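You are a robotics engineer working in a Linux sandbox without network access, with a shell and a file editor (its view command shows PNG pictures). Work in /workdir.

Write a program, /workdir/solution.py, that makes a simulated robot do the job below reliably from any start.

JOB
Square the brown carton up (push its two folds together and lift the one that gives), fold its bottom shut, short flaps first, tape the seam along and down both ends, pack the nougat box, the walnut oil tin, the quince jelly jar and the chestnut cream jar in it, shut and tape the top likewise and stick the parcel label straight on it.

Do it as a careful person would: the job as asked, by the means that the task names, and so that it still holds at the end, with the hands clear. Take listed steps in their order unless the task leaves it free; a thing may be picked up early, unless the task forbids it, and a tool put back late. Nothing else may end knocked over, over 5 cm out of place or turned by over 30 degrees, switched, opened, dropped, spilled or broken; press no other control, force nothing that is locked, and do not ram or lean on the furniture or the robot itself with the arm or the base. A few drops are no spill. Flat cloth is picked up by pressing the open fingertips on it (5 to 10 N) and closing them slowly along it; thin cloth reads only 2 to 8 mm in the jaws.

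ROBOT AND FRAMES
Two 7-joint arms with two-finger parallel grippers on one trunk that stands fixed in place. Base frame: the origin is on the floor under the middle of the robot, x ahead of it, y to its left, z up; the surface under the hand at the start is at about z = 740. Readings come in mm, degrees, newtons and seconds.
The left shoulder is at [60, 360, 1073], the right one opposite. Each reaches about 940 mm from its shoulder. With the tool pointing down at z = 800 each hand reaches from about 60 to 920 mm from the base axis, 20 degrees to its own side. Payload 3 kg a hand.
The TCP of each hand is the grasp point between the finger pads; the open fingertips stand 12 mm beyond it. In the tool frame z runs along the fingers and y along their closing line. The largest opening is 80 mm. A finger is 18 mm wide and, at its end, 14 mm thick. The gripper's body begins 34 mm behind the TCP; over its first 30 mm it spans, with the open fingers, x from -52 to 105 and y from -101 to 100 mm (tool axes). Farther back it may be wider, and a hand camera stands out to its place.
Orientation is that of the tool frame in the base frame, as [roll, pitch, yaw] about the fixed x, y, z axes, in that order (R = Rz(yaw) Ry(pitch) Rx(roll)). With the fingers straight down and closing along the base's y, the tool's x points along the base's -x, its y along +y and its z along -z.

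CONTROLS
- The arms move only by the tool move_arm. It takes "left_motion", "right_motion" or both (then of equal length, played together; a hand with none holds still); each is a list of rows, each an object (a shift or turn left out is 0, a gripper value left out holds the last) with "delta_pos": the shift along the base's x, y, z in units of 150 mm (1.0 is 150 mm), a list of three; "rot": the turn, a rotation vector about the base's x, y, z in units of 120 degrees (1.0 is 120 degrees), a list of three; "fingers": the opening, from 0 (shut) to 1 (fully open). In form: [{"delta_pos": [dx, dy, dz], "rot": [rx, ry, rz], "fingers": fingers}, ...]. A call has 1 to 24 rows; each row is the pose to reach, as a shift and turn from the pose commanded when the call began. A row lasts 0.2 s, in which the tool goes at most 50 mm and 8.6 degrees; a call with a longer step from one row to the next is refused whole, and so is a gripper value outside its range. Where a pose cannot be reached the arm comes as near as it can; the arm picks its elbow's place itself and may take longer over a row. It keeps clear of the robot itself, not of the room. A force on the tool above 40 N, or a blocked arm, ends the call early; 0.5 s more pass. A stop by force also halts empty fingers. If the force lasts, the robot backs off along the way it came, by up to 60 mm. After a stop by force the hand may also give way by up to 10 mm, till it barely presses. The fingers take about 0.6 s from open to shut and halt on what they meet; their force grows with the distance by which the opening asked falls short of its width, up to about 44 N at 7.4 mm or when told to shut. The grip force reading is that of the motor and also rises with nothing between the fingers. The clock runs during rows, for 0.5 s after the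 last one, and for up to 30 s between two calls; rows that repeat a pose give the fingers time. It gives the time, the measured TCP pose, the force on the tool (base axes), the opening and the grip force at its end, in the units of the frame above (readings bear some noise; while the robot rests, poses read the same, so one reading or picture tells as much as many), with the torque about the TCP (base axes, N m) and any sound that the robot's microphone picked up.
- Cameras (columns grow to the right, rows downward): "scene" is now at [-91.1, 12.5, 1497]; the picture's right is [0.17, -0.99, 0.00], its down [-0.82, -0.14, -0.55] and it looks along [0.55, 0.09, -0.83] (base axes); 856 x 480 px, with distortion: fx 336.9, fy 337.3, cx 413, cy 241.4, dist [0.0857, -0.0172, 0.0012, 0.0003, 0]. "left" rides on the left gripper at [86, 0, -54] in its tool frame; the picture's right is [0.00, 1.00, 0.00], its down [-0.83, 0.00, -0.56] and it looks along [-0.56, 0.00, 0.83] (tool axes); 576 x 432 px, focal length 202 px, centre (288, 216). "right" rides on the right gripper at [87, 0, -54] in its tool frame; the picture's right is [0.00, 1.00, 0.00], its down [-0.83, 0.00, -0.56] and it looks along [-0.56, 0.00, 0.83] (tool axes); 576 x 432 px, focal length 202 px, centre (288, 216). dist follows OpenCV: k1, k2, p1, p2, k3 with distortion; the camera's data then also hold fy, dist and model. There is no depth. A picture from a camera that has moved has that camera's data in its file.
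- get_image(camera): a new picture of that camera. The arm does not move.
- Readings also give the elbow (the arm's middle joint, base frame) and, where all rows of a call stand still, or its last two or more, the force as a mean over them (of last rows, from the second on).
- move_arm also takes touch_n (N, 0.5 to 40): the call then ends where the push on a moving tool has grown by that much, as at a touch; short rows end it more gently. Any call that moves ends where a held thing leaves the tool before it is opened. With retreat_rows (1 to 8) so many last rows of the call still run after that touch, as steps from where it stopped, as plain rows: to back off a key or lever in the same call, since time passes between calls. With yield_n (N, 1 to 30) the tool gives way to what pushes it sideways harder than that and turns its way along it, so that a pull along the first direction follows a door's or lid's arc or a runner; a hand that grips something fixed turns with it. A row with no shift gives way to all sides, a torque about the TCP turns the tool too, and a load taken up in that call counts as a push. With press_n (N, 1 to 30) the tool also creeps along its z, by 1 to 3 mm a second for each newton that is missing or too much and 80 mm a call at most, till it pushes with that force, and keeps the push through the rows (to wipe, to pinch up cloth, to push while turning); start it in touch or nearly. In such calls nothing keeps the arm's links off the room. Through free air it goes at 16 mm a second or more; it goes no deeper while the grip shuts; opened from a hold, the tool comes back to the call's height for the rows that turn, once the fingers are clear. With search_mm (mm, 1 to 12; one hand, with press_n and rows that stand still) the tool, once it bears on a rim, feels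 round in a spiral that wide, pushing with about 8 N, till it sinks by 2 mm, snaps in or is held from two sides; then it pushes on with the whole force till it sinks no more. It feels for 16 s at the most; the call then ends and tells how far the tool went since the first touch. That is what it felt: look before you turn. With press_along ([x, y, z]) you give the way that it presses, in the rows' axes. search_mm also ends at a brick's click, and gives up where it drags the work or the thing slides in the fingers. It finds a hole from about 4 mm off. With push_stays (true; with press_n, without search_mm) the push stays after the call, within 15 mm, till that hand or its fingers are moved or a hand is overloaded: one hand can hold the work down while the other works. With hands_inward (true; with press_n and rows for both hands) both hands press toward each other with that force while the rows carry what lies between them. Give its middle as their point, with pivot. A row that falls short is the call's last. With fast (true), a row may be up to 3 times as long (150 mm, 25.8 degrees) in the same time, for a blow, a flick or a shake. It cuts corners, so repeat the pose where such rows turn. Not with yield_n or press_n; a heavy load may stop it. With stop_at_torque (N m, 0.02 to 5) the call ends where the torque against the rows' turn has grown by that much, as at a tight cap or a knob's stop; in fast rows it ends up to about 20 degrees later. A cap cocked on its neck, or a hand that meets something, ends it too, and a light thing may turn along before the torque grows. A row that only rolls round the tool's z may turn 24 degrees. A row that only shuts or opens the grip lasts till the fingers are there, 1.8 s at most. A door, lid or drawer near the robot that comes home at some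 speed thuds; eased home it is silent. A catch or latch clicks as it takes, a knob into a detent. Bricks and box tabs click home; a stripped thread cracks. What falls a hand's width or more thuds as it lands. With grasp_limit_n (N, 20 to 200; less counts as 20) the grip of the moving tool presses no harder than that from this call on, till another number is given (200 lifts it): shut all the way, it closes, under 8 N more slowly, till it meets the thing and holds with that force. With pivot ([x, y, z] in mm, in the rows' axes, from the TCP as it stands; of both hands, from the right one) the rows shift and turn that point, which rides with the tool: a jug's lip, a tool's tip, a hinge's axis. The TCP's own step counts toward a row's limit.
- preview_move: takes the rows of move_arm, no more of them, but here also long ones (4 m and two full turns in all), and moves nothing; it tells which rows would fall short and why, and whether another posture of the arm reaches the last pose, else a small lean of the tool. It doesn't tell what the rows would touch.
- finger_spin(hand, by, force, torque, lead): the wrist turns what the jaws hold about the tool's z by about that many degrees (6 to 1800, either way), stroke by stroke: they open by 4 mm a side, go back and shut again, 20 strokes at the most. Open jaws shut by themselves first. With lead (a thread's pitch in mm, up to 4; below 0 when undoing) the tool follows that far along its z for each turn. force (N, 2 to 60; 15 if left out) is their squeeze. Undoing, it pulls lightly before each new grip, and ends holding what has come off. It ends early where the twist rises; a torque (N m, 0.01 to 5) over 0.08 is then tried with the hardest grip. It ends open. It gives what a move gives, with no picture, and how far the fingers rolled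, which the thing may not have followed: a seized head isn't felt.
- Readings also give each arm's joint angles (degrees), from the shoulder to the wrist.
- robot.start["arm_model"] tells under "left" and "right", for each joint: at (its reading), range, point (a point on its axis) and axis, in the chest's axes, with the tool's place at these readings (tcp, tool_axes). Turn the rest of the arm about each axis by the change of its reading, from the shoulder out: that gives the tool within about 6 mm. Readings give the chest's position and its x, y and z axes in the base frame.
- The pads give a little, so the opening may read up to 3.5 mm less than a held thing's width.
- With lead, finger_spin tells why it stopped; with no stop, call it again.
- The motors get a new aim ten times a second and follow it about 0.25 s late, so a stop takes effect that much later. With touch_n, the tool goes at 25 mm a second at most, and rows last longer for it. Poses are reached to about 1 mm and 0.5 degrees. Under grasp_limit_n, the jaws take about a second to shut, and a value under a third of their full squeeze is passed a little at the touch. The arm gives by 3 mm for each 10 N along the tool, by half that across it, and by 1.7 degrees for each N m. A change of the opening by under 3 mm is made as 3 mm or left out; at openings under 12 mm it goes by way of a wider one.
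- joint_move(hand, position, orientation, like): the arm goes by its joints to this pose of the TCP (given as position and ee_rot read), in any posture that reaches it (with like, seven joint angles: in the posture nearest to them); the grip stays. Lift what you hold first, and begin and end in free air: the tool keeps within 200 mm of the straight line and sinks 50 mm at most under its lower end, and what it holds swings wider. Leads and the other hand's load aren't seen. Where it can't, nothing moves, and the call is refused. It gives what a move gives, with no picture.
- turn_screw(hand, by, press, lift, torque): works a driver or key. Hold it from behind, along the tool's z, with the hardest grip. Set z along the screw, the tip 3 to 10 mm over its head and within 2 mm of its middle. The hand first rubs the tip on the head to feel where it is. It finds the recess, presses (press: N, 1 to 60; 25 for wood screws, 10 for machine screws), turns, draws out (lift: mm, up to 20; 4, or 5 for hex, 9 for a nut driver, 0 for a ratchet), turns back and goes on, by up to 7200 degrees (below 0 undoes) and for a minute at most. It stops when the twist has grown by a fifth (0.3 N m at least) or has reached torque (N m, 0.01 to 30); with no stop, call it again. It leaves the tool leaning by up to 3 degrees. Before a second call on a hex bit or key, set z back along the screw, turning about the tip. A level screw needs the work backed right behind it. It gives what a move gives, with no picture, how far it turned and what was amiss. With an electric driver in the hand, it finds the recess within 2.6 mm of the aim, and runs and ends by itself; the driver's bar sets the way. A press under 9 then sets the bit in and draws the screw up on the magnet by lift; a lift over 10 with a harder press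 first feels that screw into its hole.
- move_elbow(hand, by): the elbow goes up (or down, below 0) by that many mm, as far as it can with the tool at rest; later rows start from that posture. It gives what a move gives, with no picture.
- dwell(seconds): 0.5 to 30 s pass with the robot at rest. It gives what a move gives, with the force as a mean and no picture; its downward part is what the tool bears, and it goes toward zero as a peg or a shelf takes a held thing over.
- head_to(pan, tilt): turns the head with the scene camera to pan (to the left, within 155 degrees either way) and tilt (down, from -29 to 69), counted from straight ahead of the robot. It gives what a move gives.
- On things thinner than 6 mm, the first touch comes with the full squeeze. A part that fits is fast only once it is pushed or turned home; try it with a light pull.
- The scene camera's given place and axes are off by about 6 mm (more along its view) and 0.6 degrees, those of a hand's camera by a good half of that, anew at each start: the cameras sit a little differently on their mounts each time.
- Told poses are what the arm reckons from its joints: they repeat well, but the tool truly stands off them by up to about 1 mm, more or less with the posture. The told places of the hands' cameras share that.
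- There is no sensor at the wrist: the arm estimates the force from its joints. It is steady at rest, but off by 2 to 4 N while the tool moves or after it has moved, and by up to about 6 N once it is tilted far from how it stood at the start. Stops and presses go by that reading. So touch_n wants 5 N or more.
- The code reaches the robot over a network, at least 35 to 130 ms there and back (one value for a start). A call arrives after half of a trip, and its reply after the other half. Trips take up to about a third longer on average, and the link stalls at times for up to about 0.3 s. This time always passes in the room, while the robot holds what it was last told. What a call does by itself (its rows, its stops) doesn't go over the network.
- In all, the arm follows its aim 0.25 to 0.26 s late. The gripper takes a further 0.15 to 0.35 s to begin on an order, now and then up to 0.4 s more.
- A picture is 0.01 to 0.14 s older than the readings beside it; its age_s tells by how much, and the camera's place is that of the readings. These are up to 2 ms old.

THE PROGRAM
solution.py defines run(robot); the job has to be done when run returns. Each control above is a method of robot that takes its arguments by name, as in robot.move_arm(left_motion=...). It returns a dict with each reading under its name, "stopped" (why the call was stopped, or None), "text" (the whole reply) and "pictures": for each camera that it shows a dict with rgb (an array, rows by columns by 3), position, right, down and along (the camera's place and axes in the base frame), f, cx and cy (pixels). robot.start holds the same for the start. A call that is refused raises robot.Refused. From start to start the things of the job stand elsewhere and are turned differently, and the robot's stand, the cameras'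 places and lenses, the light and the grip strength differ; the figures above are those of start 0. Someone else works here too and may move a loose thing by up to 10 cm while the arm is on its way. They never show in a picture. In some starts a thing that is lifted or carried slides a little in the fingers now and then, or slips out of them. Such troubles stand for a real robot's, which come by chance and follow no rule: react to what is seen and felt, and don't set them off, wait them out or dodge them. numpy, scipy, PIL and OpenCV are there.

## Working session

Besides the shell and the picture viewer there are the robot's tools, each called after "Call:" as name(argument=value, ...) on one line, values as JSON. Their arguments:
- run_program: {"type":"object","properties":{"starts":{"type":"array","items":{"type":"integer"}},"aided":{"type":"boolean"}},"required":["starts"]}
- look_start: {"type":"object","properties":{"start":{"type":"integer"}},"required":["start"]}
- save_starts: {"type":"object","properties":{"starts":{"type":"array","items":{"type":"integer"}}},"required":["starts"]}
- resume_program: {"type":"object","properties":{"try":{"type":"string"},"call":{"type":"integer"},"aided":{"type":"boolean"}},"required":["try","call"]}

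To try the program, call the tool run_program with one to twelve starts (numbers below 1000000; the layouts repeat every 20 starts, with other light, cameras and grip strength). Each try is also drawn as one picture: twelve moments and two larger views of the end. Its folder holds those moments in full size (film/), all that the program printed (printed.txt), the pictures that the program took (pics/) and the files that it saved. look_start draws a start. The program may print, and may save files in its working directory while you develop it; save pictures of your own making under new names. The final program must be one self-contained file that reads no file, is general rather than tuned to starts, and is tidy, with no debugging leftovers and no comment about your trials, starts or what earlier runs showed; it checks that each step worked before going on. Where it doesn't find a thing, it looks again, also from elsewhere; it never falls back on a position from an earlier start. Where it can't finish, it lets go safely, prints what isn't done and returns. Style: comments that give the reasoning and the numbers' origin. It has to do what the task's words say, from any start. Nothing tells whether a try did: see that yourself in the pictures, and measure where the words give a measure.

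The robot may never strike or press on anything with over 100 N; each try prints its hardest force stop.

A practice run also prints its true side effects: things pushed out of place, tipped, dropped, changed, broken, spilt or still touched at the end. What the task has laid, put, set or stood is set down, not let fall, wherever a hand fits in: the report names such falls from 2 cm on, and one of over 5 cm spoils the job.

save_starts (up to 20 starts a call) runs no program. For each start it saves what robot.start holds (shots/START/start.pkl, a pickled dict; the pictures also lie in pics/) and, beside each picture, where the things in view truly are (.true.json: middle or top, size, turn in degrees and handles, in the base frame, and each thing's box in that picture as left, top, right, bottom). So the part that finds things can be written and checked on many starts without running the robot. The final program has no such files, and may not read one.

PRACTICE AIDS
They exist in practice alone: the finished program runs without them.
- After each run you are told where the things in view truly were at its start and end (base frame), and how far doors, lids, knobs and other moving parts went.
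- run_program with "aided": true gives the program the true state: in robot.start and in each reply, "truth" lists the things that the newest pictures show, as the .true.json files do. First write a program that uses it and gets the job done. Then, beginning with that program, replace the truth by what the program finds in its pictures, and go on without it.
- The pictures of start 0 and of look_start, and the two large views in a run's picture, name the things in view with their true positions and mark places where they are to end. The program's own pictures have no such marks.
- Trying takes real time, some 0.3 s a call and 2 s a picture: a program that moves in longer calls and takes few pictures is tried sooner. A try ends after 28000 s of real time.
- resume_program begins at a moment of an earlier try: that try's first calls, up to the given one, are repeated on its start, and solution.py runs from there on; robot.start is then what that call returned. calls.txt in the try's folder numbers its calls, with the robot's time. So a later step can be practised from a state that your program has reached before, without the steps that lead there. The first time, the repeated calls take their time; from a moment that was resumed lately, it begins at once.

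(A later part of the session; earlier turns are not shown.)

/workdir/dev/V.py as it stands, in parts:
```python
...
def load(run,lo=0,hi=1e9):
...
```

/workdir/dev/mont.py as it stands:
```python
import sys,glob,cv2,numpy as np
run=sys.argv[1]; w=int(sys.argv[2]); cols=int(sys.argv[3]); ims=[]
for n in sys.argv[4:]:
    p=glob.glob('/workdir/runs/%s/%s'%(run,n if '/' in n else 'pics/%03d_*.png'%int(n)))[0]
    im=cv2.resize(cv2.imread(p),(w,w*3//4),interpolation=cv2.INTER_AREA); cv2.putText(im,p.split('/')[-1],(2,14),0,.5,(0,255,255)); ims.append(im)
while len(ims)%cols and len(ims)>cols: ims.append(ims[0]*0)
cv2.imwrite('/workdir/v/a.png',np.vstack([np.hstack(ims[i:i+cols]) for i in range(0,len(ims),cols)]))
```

```bash
cd /workdir; cmp solution.py dev/clean_112.py && echo same; python3 dev/check.py 113 pack 2>&1 | tail -14
```

```text
same
113_start120 SSSTSSSSSSSSSSSSSSTTTTTTTSSSSSSTTTTTSSSSSSTTSSSSSSTTTTTTSTSTSTSTSTTTTTSSSSSSSSSSSSSSSSTTTTTSSSSSSTTSTSSSSS
113_start121 SSSTSSSSSSSSSSTSTSSSSSTTTTTTTSSSSSSTTTTTSSSSSSTTTTTTSTSTSTSTSTTTTSSSSSTSSSSSSTTTTTSSSSSSTTSTSSSSS
113_start122 SSSTSSSSSSSSSSSSSSTTTTTTTSSSSSSTTTTTSSSSSSTTTTTTSTSTSTSTTTTTSSSSSSTTTTTSSSSSSTTSTSSSSS
113_start124 SSSTSSSSSSSSSSSSSSTTTTTTTSSSSSSTTTTTSSSSSSTTTTTTSTSTSTSTSTSTTTTTSSSSSSTTTTTSSSSSSTTSTSSSSSSSSS
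113_start125 SSSTTTTSSSSSSSSSSTSSSSSTTTTTTTSSSSSSTTTTTSSSSSSTTTTTTTSTSTTSTSTSTTTTTTSSSSSSTTTTTSTTSTTSTTSTTSTTSTTSSSSSSSSSSS
113_start126 SSSTTSSSSSSSSSSSSSSTTTTTTTSSSSSSTTTTTSSSSSSTTTTTTSTSTSTSTSTTTTTSSSSSSTTTTTSSSSSSTTSTSSSSS
113_start127 SSSTSSSSSSSSSSSSSSSSSSTTTTTTTSSSSSSTTTTTSSSSSSTTTTTTSTSTSTSTTTTTSSSSSSTTTTTSSSSSSTTSTSSSSSSSSSS
113_start132 SSSTTSSSSSSSSSSSSSSTTTTTTTSSSSSSTTTTTSSSSSSTTTTTTSTSTSTSSTSTSTSTTTTTSSSSSSTTTTTSSSSSSSSSTTSSSSSSTTSTSSSSS
113_start150 SSSTSSSSSSSSSTSSSSSSSSSSSSSTTTTTTTSSSSSSSSSSSSSTTSSSSSSTTTTTSSSSSSTTTTTTSTSSSTSTSTTTTTSSSSSSTTTTTSSSSSSTTSTSSSSS
113_start153 SSSTSSSSSSSSSSTSTSSSSSTTTTTTTSSSSSSSSSSSSSSSSSTTSSSSSSSSSTTSSSSSSSSSSSTTSSSSSSTTTTTSSSSSSTTTTTTTTTSTSTSTSTSTTTTTTSSSSSSTTTTTSSSSSSTTSTSSSSSSSSS
113_start155 SSSTSSSSSSSSSSTSTSSSSSTTTTTTTTSSSSSSTTTTTSSSSSSTTTTTTSTSTSTSTSTTTTTSSSSSSTTTTTSSSSSSTTSTSTSSSSS
113_start159 SSSTSSSSSSSSSSTSTSTSSTSSSTTTTTTTSSSSSSTTTTTSSSSSSTTTTTTSTSTSTSTSTSTSTSTSTTTTTSSSSSSTTTTTSSSSSSTTSTSSSSSSSSS
```

```bash
cd /workdir; ls runs/113_start125/pics | grep png | sort -n | awk -F_ '$1>600 && $1<1100' | sed 's/.png//' | tr '\n' ' '; sed -n 100,262p src/c_things.py
```

```text
602_scene 604_left 606_right 620_scene 622_left 624_right 656_scene 658_left 660_right 688_scene 690_left 692_right 699_right 713_scene 715_left 717_right 724_right 737_scene 739_left 741_right 745_scene 747_left 749_right 756_right 769_scene 771_left 773_right 780_right 792_scene 794_left 796_right 803_right 817_scene 819_left 821_right 851_scene 853_left 855_right 883_scene 885_left 887_right 918_scene 920_left 922_right 948_scene 950_left 952_right 971_scene 973_left 975_right 985_right 989_right 993_right 1006_right 1019_right 1034_right 1039_scene 1041_left 1043_right 1047_scene 1049_left 1051_right 1067_scene 1069_left 1071_right 1087_scene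 1089_left 1091_right STANCES = {name: [kind] for name, kind in KINDS.items()}
# Upturned, its side plate hides all of the roll but a crescent of tape, and a part of the hub.
STANCES[GUN].append(tumbled(GUN, turn(X, 180), 29, {
    'red': [box((-151, -40), (-28, -7), (12, 41)), HUB[HUB[:, 1] > 22] - Z * 48],
    'tape': [np.array([vec(37, 10, z) + r * heading(a + b) for r, z in ((36, 6), (53, 6), (53, 54))
                       for b in (0, 15, 30)]) for a in range(15, 165, 30)]}))
STANCES[GUN] += [tumbled(GUN, R, height, {'red': [box((-151, -30), (-28, -7), (12, 41))],
                                          'tape': [drum(37, 10, 53, (6, 54))]})
                 for R, height in ((turn(Y, -21) @ turn(X, -90), 50), (turn(Y, -6.5) @ turn(X, 90), 45))]
for jar in (QUINCE, CHESTNUT):                              # a jar may lie on its side
    (colour, lid), = KINDS[jar].shape.items()
    STANCES[jar].append(tumbled(jar, turn(Y, 93), 26, {colour: lid, 'warm': lid + [drum(0, 0, 23, (3, 39))]}))
CLEARLY = 0.42                   # things in plain view fit better than this, and look-alikes worse
CAMERAS = ('scene',) + HANDS


def outline(shape, numbers):
    """A shape's first colour, which has the sharpest edges, for a thing at [x, y, yaw]."""
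    colour = next(iter(shape))
    return {colour: put(shape[colour], numbers, numbers[2])}


def slipped(grip, numbers):
    """A grip on the gun (the hand's pose in the gun's axes) after a slide along it and up, and a swing."""
    return grip[0] + vec(numbers[0], 0, numbers[1]), turn(Y, numbers[2]) @ grip[1]


def camera_of(picture):
    return vec(*picture['position']), np.column_stack([picture[axis] for axis in ('right', 'down', 'along')])


class Eyes:
    """Finds things and keeps the rig's list of them up to date."""

    def __init__(self, rig):
        self.rig, self.things, self.table, self.views = rig, rig.things, None, []
        self.lost = set()                                   # things that may lie anywhere and any way up
        self.screen = np.zeros((0, 3))                      # the carton's bulk, behind which they may hide
        self.errors, self.table_tones, self.mounts = {name: np.zeros(6) for name in CAMERAS}, {}, {}
        for hand in HANDS:                                  # so that a hand sees in the same frame as it moves
            (p, R), (position, axes) = rig.pose(hand), camera_of(rig.reply['pictures'][hand])
            self.mounts[hand] = R.T @ (position - p), R.T @ axes

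    def view(self, name):
        rig = self.rig
        rig.call('dwell', seconds=0.5)                      # a picture is up to 0.14 s old: the arm must have settled
        picture = rig.robot.get_image(camera=name)['pictures'][name]
        told = camera_of(picture)
        if name in HANDS:
            p, R = rig.aim[name] = rig.pose(name)
            told = p + R @ self.mounts[name][0], R @ self.mounts[name][1]
        view = View(name, picture, told, self.errors[name])
        for hand in HANDS:
            if hand == name:                                # the fingers begin at row 268, the body at row 365
                gap = max(0, int(0.85 * rig.width(hand)) - 8)
                view.clear[365:] = view.clear[268:, :288 - gap] = view.clear[268:, 288 + gap:] = 0
                continue
            centres, radii = rig.arms[hand].balls(rig.joints(hand))
            view.hide([centre + box(*[(-r, r)] * 3) * 0.9 for centre, r in zip(centres[0], radii)])
            view.hide([rig.arms[hand].points[0] + box((-90, 90), (-80, 80), (-330, 0))])
        if name not in self.table_tones:
            self.table_tones[name] = view.table_tone()
        view.tones -= np.float32(self.table_tones[name])
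        return view

    def glance(self, hand, point, camera):
        """A view with the fingers down over a point and the camera on the given side; none if there is no way."""
        pose = self.rig.arms[hand].within((point, leaning(camera)), 770)
        if self.rig.room([at_height(pose, CLEAR), pose], hand_points(80)) < 15 or not self.rig.ease(**{hand: [pose]}):
            return []
        self.rig.prepare(fingers=80, **{hand: [pose]})
        self.rig.move(**{hand: pose})
        return [self.view(hand)]

    def overview(self, point, spread=300):
        """Views from the head and from a hand on either side of a point."""
        rig = self.rig
        for hand in HANDS:
            with suppress(Trouble):
                rig.rise(hand)
        leftward = point[1] > np.mean([rig.aim[hand][0][1] for hand in HANDS])
        for hand in HANDS if leftward else HANDS[::-1]:     # the leading hand makes room for the other
            spot = vec(max(point[0] - 70, 400), point[1] + (spread if hand == 'left' else -spread), CLEAR)
            with suppress(Trouble):
                rig.prepare(**{hand: [rig.arms[hand].within((spot, leaning(-X)))]})
        self.views = [self.view(name) for name in CAMERAS]
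        return self.views

    def narrowed(self, view, name):
        """For a lost thing: the floor and the goods, which may look like it, are painted over; the carton is a gap."""
        keep = view.covered(Plan(self.table.foot, self.table.half[:2], 10).points.reshape(-1, 3))
        for good in set(GOODS) & set(self.things) - {name}:
            keep *= 1 - view.covered(self.things[good].points())
        card = view.covered(self.screen) * (view.mask('card') > view.mask(next(iter(KINDS[name].shape))) + 0.3)
        view = copy(view)
        view.tones, view.clear, view.masks = view.tones * keep[..., None], view.clear * (1 - card), {}
        return view

    def spot(self, name, views, near=None, reach=130, sure=0.3, also=()):
        """Looks for a thing in these views, near a place or all over the table; True if it is there."""
        others = [thing for other, thing in self.things.items() if other != name] + list(also)
        views = [self.narrowed(view, name) for view in views] if name in self.lost and near is None else views

        def allowed(points):
            feet = points * (1, 1, 0) + Z * (TABLE + 5)
            return (self.table.distance(feet) < 0) & np.all([thing.distance(feet) > 10 for thing in others], 0)

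        def fit(stance):
            kind, around = STANCES[name][stance], near
            if near is None:                                # this is rough, as the outline changes across the table
                around = search(views, kind.shape, self.table.foot, self.table.half[:2], kind.yaws, allowed)[0]
            foot, yaw, score = search(views, kind.shape, around, reach, kind.yaws, allowed)
            numbers, found = adjust(views, lambda n: outline(kind.shape, n), [*foot[:2], yaw], [10, 10, 6])
            note('  check' if also else '  spot', name, numbers, round(score, 2), round(found, 2), *versus(self, name, numbers), *[stance] * (name in self.lost))
            return score * (found > sure - 0.1), kind.body.put(numbers, numbers[2], stance)

        score, thing = max(map(fit, range(len(STANCES[name]) if name in self.lost else 1)), key=lambda pair: pair[0])
        if score > sure:
            self.things[name] = thing
        return score > sure

    def find(self, name, views):
        """Finds a thing in these views, else in others from all along the table."""
        last = self.things.get(name, self.table).foot
        if name in self.things and name not in self.lost and self.spot(name, views, last):
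            return self.things[name]
        self.lost |= {name} & set(GOODS) & set(self.things)
        places = sorted((vec(self.table.foot[0] - 150, y, TABLE) for y in (150, -150, -450)),
                        key=lambda place: distance(place, last))
        looks = []
        for views in chain([views], (self.overview(place, 200) for place in places)):
            if self.spot(name, views, sure=CLEARLY):
                return self.things[name]
            looks.append(views)
        if any(self.spot(name, views, sure=sure) for sure in (0.36, 0.3) for views in looks):
            return self.things[name]                        # it is partly hidden; a closer look precedes any grip
        raise Trouble(f'the {name} is nowhere to be seen')

    def fit_carton(self, views, guesses, reach, yaws):
        """The carton that explains the views best, starting from these guesses, and how much of it was found."""
        fits = [(search(views, guess.shape(), guess.foot, reach, guess.yaw + yaws), guess) for guess in guesses]
        (foot, yaw, score), carton = max(fits, key=lambda fit: fit[0][2])
        carton, expected = carton.but(foot=foot, yaw=yaw), carton.flaps

        def carton_at(n):
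            return carton.but(foot=n, yaw=n[2], skew=n[3], flaps=n[4:])

        def merit(k, angle):
            """A flap shows by the outline and by its three free edges; one that is hidden stays as expected."""
            parts = carton.but(flaps=np.where(np.arange(4) == k, angle, carton.flaps)).parts()
            _, along, _, half, _ = carton.wall(SIDES[k])
            rim = [carton.on_flap(SIDES[k], angle, length, CARD / 2) + along * (half - CARD) * end
                   for length, end in ((15, -1), (FLAP, -1), (FLAP, 1), (15, 1))]
            return sum(view.agreement('card', parts) + 700 * sum(map(view.contrast, rim, rim[1:]))
                       for view in views) - 3 * abs(angle - expected[k])

        for flap_doubt in (2, 6):
            numbers, found = adjust(views, lambda n: {'card': carton_at(n).parts()},
                                    [*carton.foot[:2], carton.yaw, carton.skew, *carton.flaps],
                                    [10, 10, 4, 4] + [flap_doubt] * 4)
            carton = carton_at(numbers)
            for k in (0, 1, 2, 3, 0, 2) * (flap_doubt == 2 and not carton.lying and not carton.shut_above):
                carton.flaps[k] = max(range(-60, 93, 2), key=lambda angle: merit(k, angle))
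```

```bash
cd /workdir; cp v/a.png v/b.png; python3 dev/mont.py 113_start125 400 4 713 715 724 737 739 741 745 747 756 771 780 794 803 817 819 821
```

```text
(no output)
```

View /workdir/v/a.png

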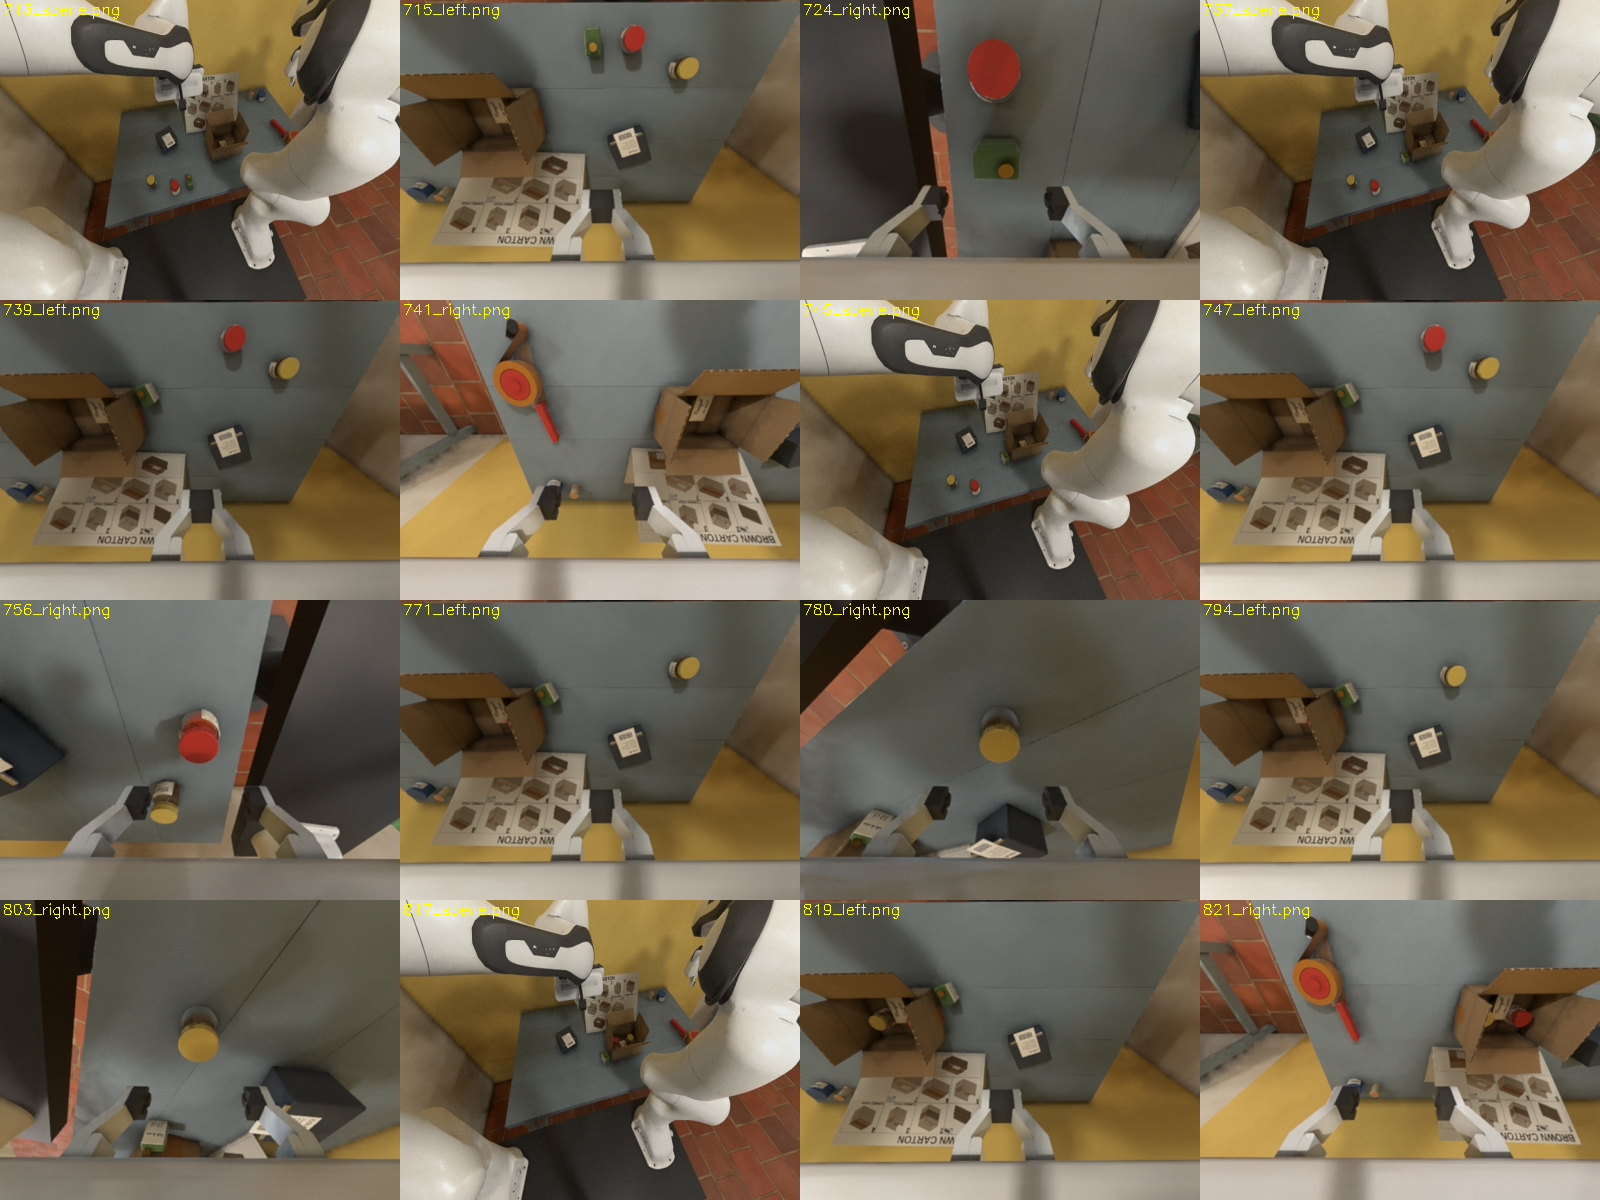

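View /workdir/v/b.png

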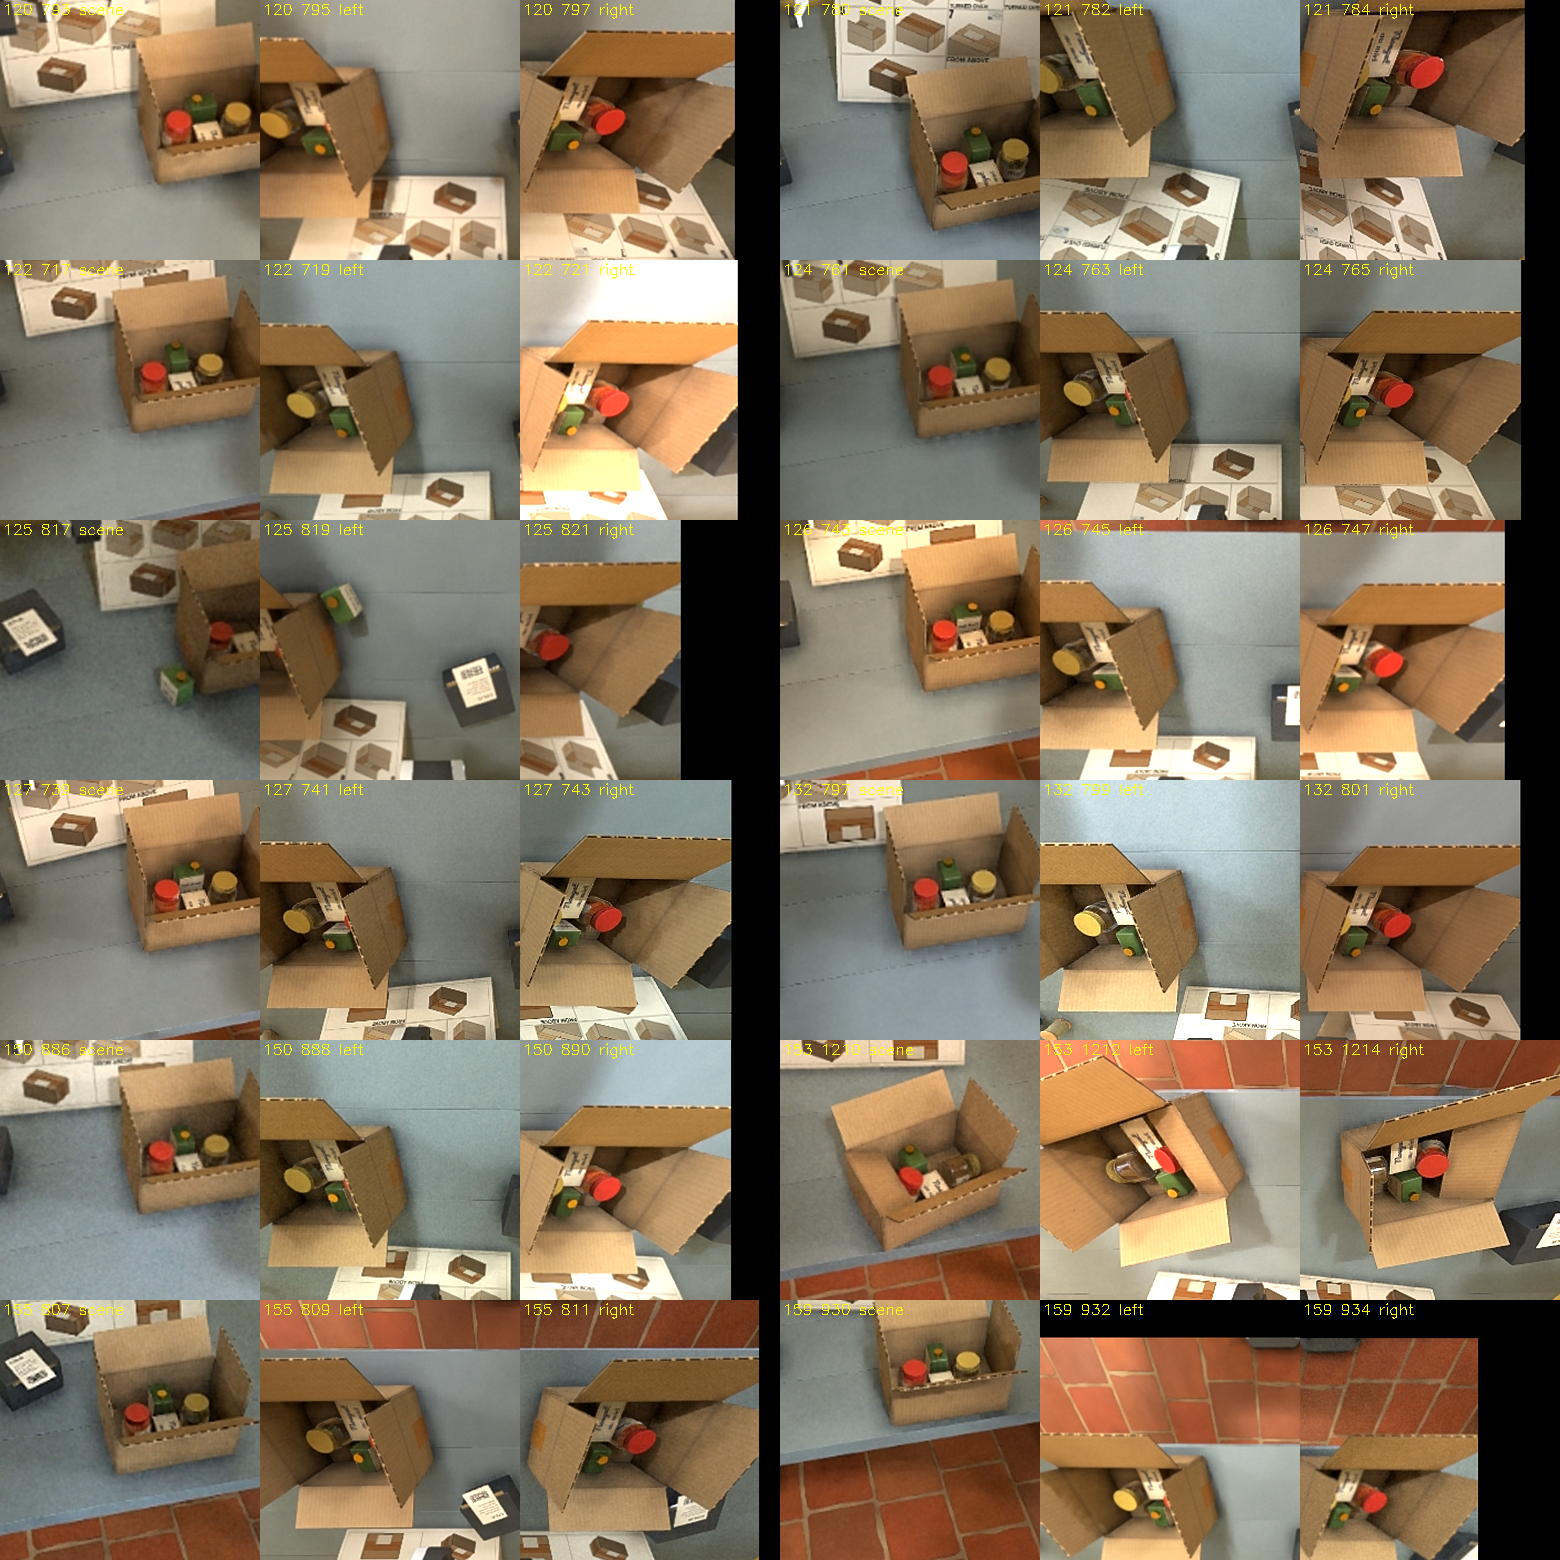

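```bash
cd /workdir; ls runs/113_start153/pics | grep png | sort -n | awk -F_ '$1>880 && $1<1330' | sed 's/.png//' | tr '\n' ' '; ls dev | tr '\n' ' '
```

```text
895_scene 897_left 899_right 913_scene 915_left 917_right 931_scene 933_left 935_right 972_scene 974_left 976_right 1009_scene 1011_left 1013_right 1051_scene 1053_left 1055_right 1088_scene 1090_left 1092_right 1099_left 1112_scene 1114_left 1116_right 1123_left 1137_scene 1139_left 1141_right 1147_left 1161_scene 1163_left 1165_right 1172_left 1186_scene 1188_left 1190_right 1197_left 1210_scene 1212_left 1214_right 1232_scene 1234_left 1236_right 1268_scene 1270_left 1272_right 1291_scene 1293_left 1295_right 1321_scene 1323_left 1325_right V.py aid.py arm.py bench_spot.py check.py clean_110.py clean_112.py dd drops.py dry.py dry_label.py drybeside.py drygun.py dryjar.py e1.py e10.py e10b.py e11.py e12.py e13.py e14.py e15.py e16.py e17.py e18.py e1b.py e2.py e3.py e4.py e5.py e6.py e7.py e8.py e9.py ed.py f1.py f2.py f3.py f4.py f5.py f6.py f7.py f8.py filt.py final fitself.py flapcorpus.pkl flapcorpus.py flaps.py flaptest.py flaptest2.py flaptest3.py g0.py geo.py guncorpus.pkl guncorpus.py gunlog.py guntest.py h1.py h2.py h3.py h4.py h5.py h6.py h7.py h8.py hubcorpus.pkl hubcorpus.py hubsee.py hubtest.py k1.py k2.py kin.py lay.py layouts.pkl lg lg2 lib0.py look109.py lostcorpus.pkl lostcorpus.py losttest.py m.py meet.py mk mklay.py mont.py old_motion.py old_stand_up.py p1.py p2.py p3.py p4.py p5.py p6.py p7.py p8.py plot.py q1.py q2.py rs s1.py show src_110 src_112 src_1440 sv.py t_edge.py t_fall.py t_flip.py t_grip.py t_gundrop.py t_jar.py t_meet.py t_mishap.py t_tape.py tapes.py vt.py 
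```

```bash
cd /workdir; cat > dev/zoom.py <<'E'
import sys,glob,json,cv2,numpy as np
# zoom.py RUN x,y,z half size cols pics...
run=sys.argv[1]; c=np.array(eval(sys.argv[2]),float); half,size,cols=map(int,sys.argv[3:6]); ims=[]
for n in sys.argv[6:]:
    p=glob.glob('/workdir/runs/%s/pics/%03d_*.png'%(run,int(n)))[0]
    j=json.load(open(p[:-4]+'.json')); im=cv2.imread(p)
    d=c-np.array(j['position']); z=d@np.array(j['along'])
    f=j.get('f',j.get('fx')); u=j['cx']+f*(d@np.array(j['right']))/z; v=j['cy']+f*(d@np.array(j['down']))/z; h=f*half/z
    im=cv2.warpAffine(im,np.array([[size/2/h,0,size/2-u*size/2/h],[0,size/2/h,size/2-v*size/2/h]]),(size,size),flags=cv2.INTER_CUBIC)
    im=np.clip(im*1.3,0,255).astype(np.uint8); cv2.putText(im,p.split('/')[-1],(2,14),0,.5,(0,255,255)); ims.append(im)
while len(ims)%cols and len(ims)>cols: ims.append(ims[0]*0)
cv2.imwrite('/workdir/v/a.png',np.vstack([np.hstack(ims[i:i+cols]) for i in range(0,len(ims),cols)]))
E
python3 dev/zoom.py 113_start153 480,-190,820 250 250 6 913 915 917 931 933 935 972 974 976 1009 1011 1013 1051 1053 1055 1088 1090 1092 1161 1163 1165 1186 1188 1190; sed -n 262,300p src/c_things.py; cat dev/losttest.py | head -40
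```

```text
                carton.flaps[k] = max(range(-60, 93, 2), key=lambda angle: merit(k, angle))
        note('  carton', numbers, round(score, 2), round(found, 2), *versus(self, 'carton', carton))
        return carton, min(score, found)

    def carton(self, *guesses):
        """The carton as it stands now; the guesses say how it may stand."""
        for spread, reach, swing in ((300, 130, 20), (220, 300, 44), (380, 300, 44)):
            views = self.overview(guesses[0].foot, spread)
            carton, quality = self.fit_carton(views, guesses, reach, np.arange(-swing, swing + 1, 4))
            if quality > 0.5:
                self.screen = carton.block().points(50)
                for name in KINDS:                          # someone may have moved them
                    if name in self.things:
                        self.spot(name, views, self.things[name].foot, sure=CLEARLY, also=[carton.block()])
                return carton
        raise Trouble('the carton does not look as it should')

    def gun_in_hand(self, grip, lying=None):
        """How far the gun has slid (along it, up) and swung in the right hand's grip, from the dark gap round its hub.

        The first look, while it still lies, also learns two numbers that stay: how far it is aside and rolled.
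        """
        view, hand, middle = self.view('right'), self.rig.aim['right'], HUB.mean(0)
        gap = cv2.morphologyEx(view.tones[..., 0] + view.tones[..., 2], cv2.MORPH_BLACKHAT, np.ones((13, 13), np.uint8))
        view.masks['hub'] = 1 - np.minimum(gap / 0.6, 1)    # the gap, up to 10 pixels wide, shows in any light

        def hub(numbers):
            p, R = compose(hand, inverse(slipped(grip, numbers)))
            return {'hub': [((HUB - middle) @ turn(X, numbers[4]).T + middle + Y * numbers[3]) @ R.T + p]}

        start, doubt = (np.zeros(5), [4, 4, 2, 4, 2]) if lying is None else (lying, [4, 1, 6, 0.3, 0.3])
        numbers, found = adjust([view], hub, start, doubt, reaches=(40, 24, 12, 6, 4))
        note('  hub', numbers, round(found, 2))
        if found < 0.35:
            raise Trouble('the tape gun does not sit in the hand as it should')
        return numbers

    @staticmethod
    def taped(views, start, end, across):
exec(open('/workdir/dev/flaptest.py').read().split('A=np')[0].replace("flapcorpus","lostcorpus"))
note=lambda *a:LINES.append(a)
LINES=[]
def one(a):
    r,grp,T,tab=a; V=views(grp); g=T['red tape gun']; KNOWN.update(T); LINES.clear()
    e=Eyes.__new__(Eyes); e.things={}; e.lost={GUN}; e.table=Block((0,0,0),(720,1400,2000)).put(vec(*tab,0),0)
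    e.things['oddments']=Block((250,-535,60),(110,170,120)).put(vec(*tab,0),0)
    for n in GOODS+(LEAFLET,FEEDER):
        t=T.get(n) or T.get({'leaflet':'carton leaflet'}.get(n,n))
        if t and t.get('foot_top_z',[0])[0]<742 and n!=LEAFLET: e.things[n]=KINDS[n].body.put(t['centre'],t['yaw'])
    T={n:t for n,t in T.items() if 'centre' in t}
    P=[vec(*t['centre']) for n,t in T.items() if n.startswith('brown carton') and n.endswith('wall') or n=='brown carton']
    top=max(t['centre'][2]+38 for n,t in T.items() if n.startswith('brown carton'))-740
    e.screen=Block(Z*top/2,(227,157,top)).put(np.mean(P,0),T['brown carton']['yaw']).points(50)
    if 'old' in sys.argv: e.narrowed=lambda v,n:v
    t0=time.time(); ok=e.spot(GUN,V,sure=.3); sc=[l[3]*(l[4]>.2) for l in LINES]
    s=1 if g['tilt']>160 else 0 if g['tilt']<30 else 2 if g['centre'][2]>787 else 3
    got=e.things.get(GUN)
    return r,V[0].n,s,got and got.stance,got and round(distance(got.foot,level(g['centre']))),got and round(wrap(got.yaw-g['yaw'])),max(sc),g['centre'],round(time.time()-t0)
if __name__=='__main__':
    with Pool(2) as p: R=p.map(one,C)
    for r in R:
        if r[2]!=r[3] or r[4]>12 or abs(r[5])>10 or r[6]<.42: print(*r)
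    print(len(R),'near',sum(r[3] is not None and r[4]<90 for r in R),'good',sum(r[2]==r[3] and r[4]<15 for r in R),'clear',sum(r[6]>.42 for r in R),[sum(r[2]==s for r in R) for s in range(4)])
```

View /workdir/v/a.png

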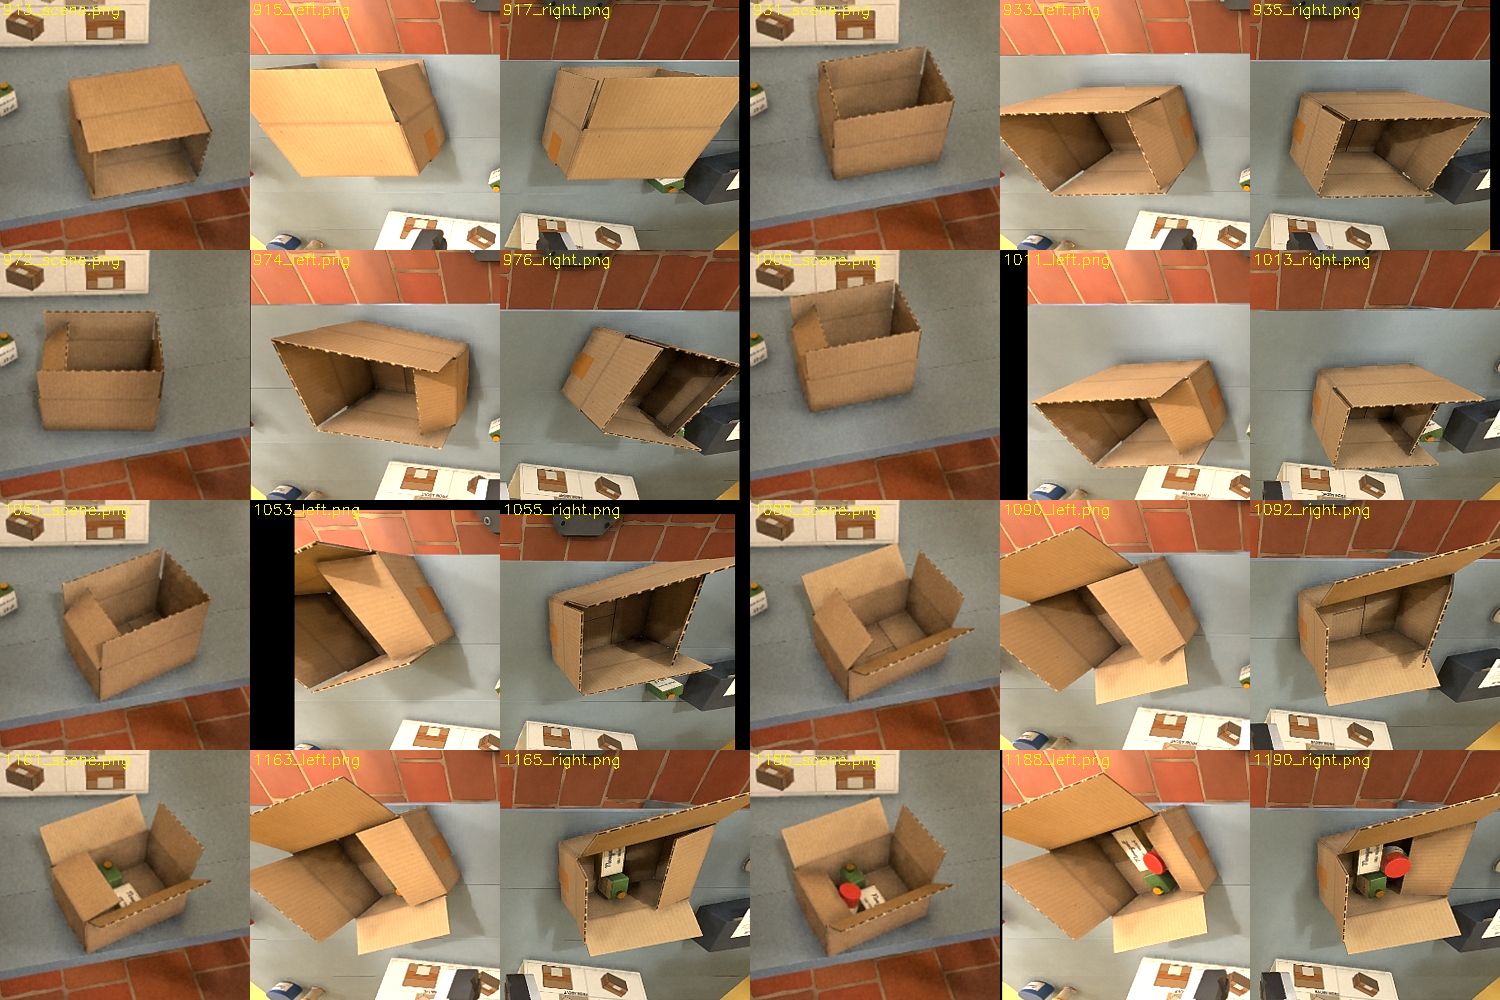

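```bash
cd /workdir; python3 dev/zoom.py 113_start153 490,-190,820 200 250 6 1210 1212 1214 1232 1234 1236 1268 1270 1272 1291 1293 1295 1321 1323 1325; python3 - <<'E'
import json
for n in ('931_scene','972_scene','1009_scene','1051_scene','1088_scene'):
    j=json.load(open(f'/workdir/runs/113_start153/pics/{n}.json')); print(n,{k:v for k,v in j.items() if k in('t','time','age_s')}, list(j)[:14] if n[:3]=='931' else '')
E
awk '$1>=895 && $1<=975{printf "%s:%s:%s ",$1,$2,substr($4,1,5)}' runs/113_start153/calls.txt; ls runs/113_start153/film
```

```text
931_scene {'age_s': 0.11} ['position', 'right', 'down', 'along', 'f', 'cx', 'cy', 'fy', 'dist', 'model', 'age_s']
972_scene {'age_s': 0.108} 
1009_scene {'age_s': 0.119} 
1051_scene {'age_s': 0.121} 
1088_scene {'age_s': 0.12} 
895:1620.7:joint 896:1622.1:move_ 897:1623.3:move_ 898:1625.0:move_ 899:1626.4:move_ 900:1627.8:move_ 901:1628.5:move_ 902:1629.3:move_ 903:1630.1:move_ 904:1630.8:move_ 905:1631.6:move_ 906:1632.4:move_ 907:1634.0:move_ 908:1635.3:move_ 909:1636.7:move_ 910:1637.9:move_ 911:1642.8:move_ 912:1646.2:move_ 913:1647.2:move_ 914:1648.4:move_ 915:1651.7:move_ 916:1652.8:move_ 917:1654.4:move_ 918:1655.4:move_ 919:1657.0:move_ 920:1658.9:move_ 921:1660.8:move_ 922:1663.7:joint 923:1667.5:move_ 924:1669.7:move_ 925:1672.3:joint 926:1673.3:dwell 927:1673.4:get_i 928:1674.5:dwell 929:1674.6:get_i 930:1675.7:dwell 931:1675.7:get_i 932:1682.5:joint 933:1684.8:move_ 934:1688.9:move_ 935:1689.9:move_ 936:1693.0:joint 937:1694.9:move_ 938:1696.1:move_ 939:1697.7:move_ 940:1699.0:move_ 941:1700.0:move_ 942:1700.8:move_ 943:1701.5:move_ 944:1702.3:move_ 945:1703.1:move_ 946:1703.9:move_ 947:1704.6:move_ 948:1706.6:move_ 949:1708.0:move_ 950:1710.1:move_ 951:1711.3:move_ 952:1716.3:move_ 953:1717.4:move_ 954:1718.8:move_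 955:1720.5:move_ 956:1722.1:move_ 957:1724.1:move_ 958:1726.1:move_ 959:1729.9:joint 960:1733.1:move_ 961:1735.0:move_ 962:1737.5:joint 963:1738.5:dwell 964:1738.6:get_i 965:1739.7:dwell 966:1739.8:get_i 967:1740.9:dwell 968:1740.9:get_i 969:1748.3:joint 970:1750.3:move_ 971:1754.3:move_ 972:1755.5:move_ 973:1759.0:joint 974:1760.8:move_ 975:1762.1:move_ 00_0s.png
01_187s.png
02_601s.png
03_985s.png
04_1344s.png
05_1567s.png
06_1941s.png
07_2243s.png
08_2531s.png
09_2750s.png
10_2876s.png
11_2941s.png
```

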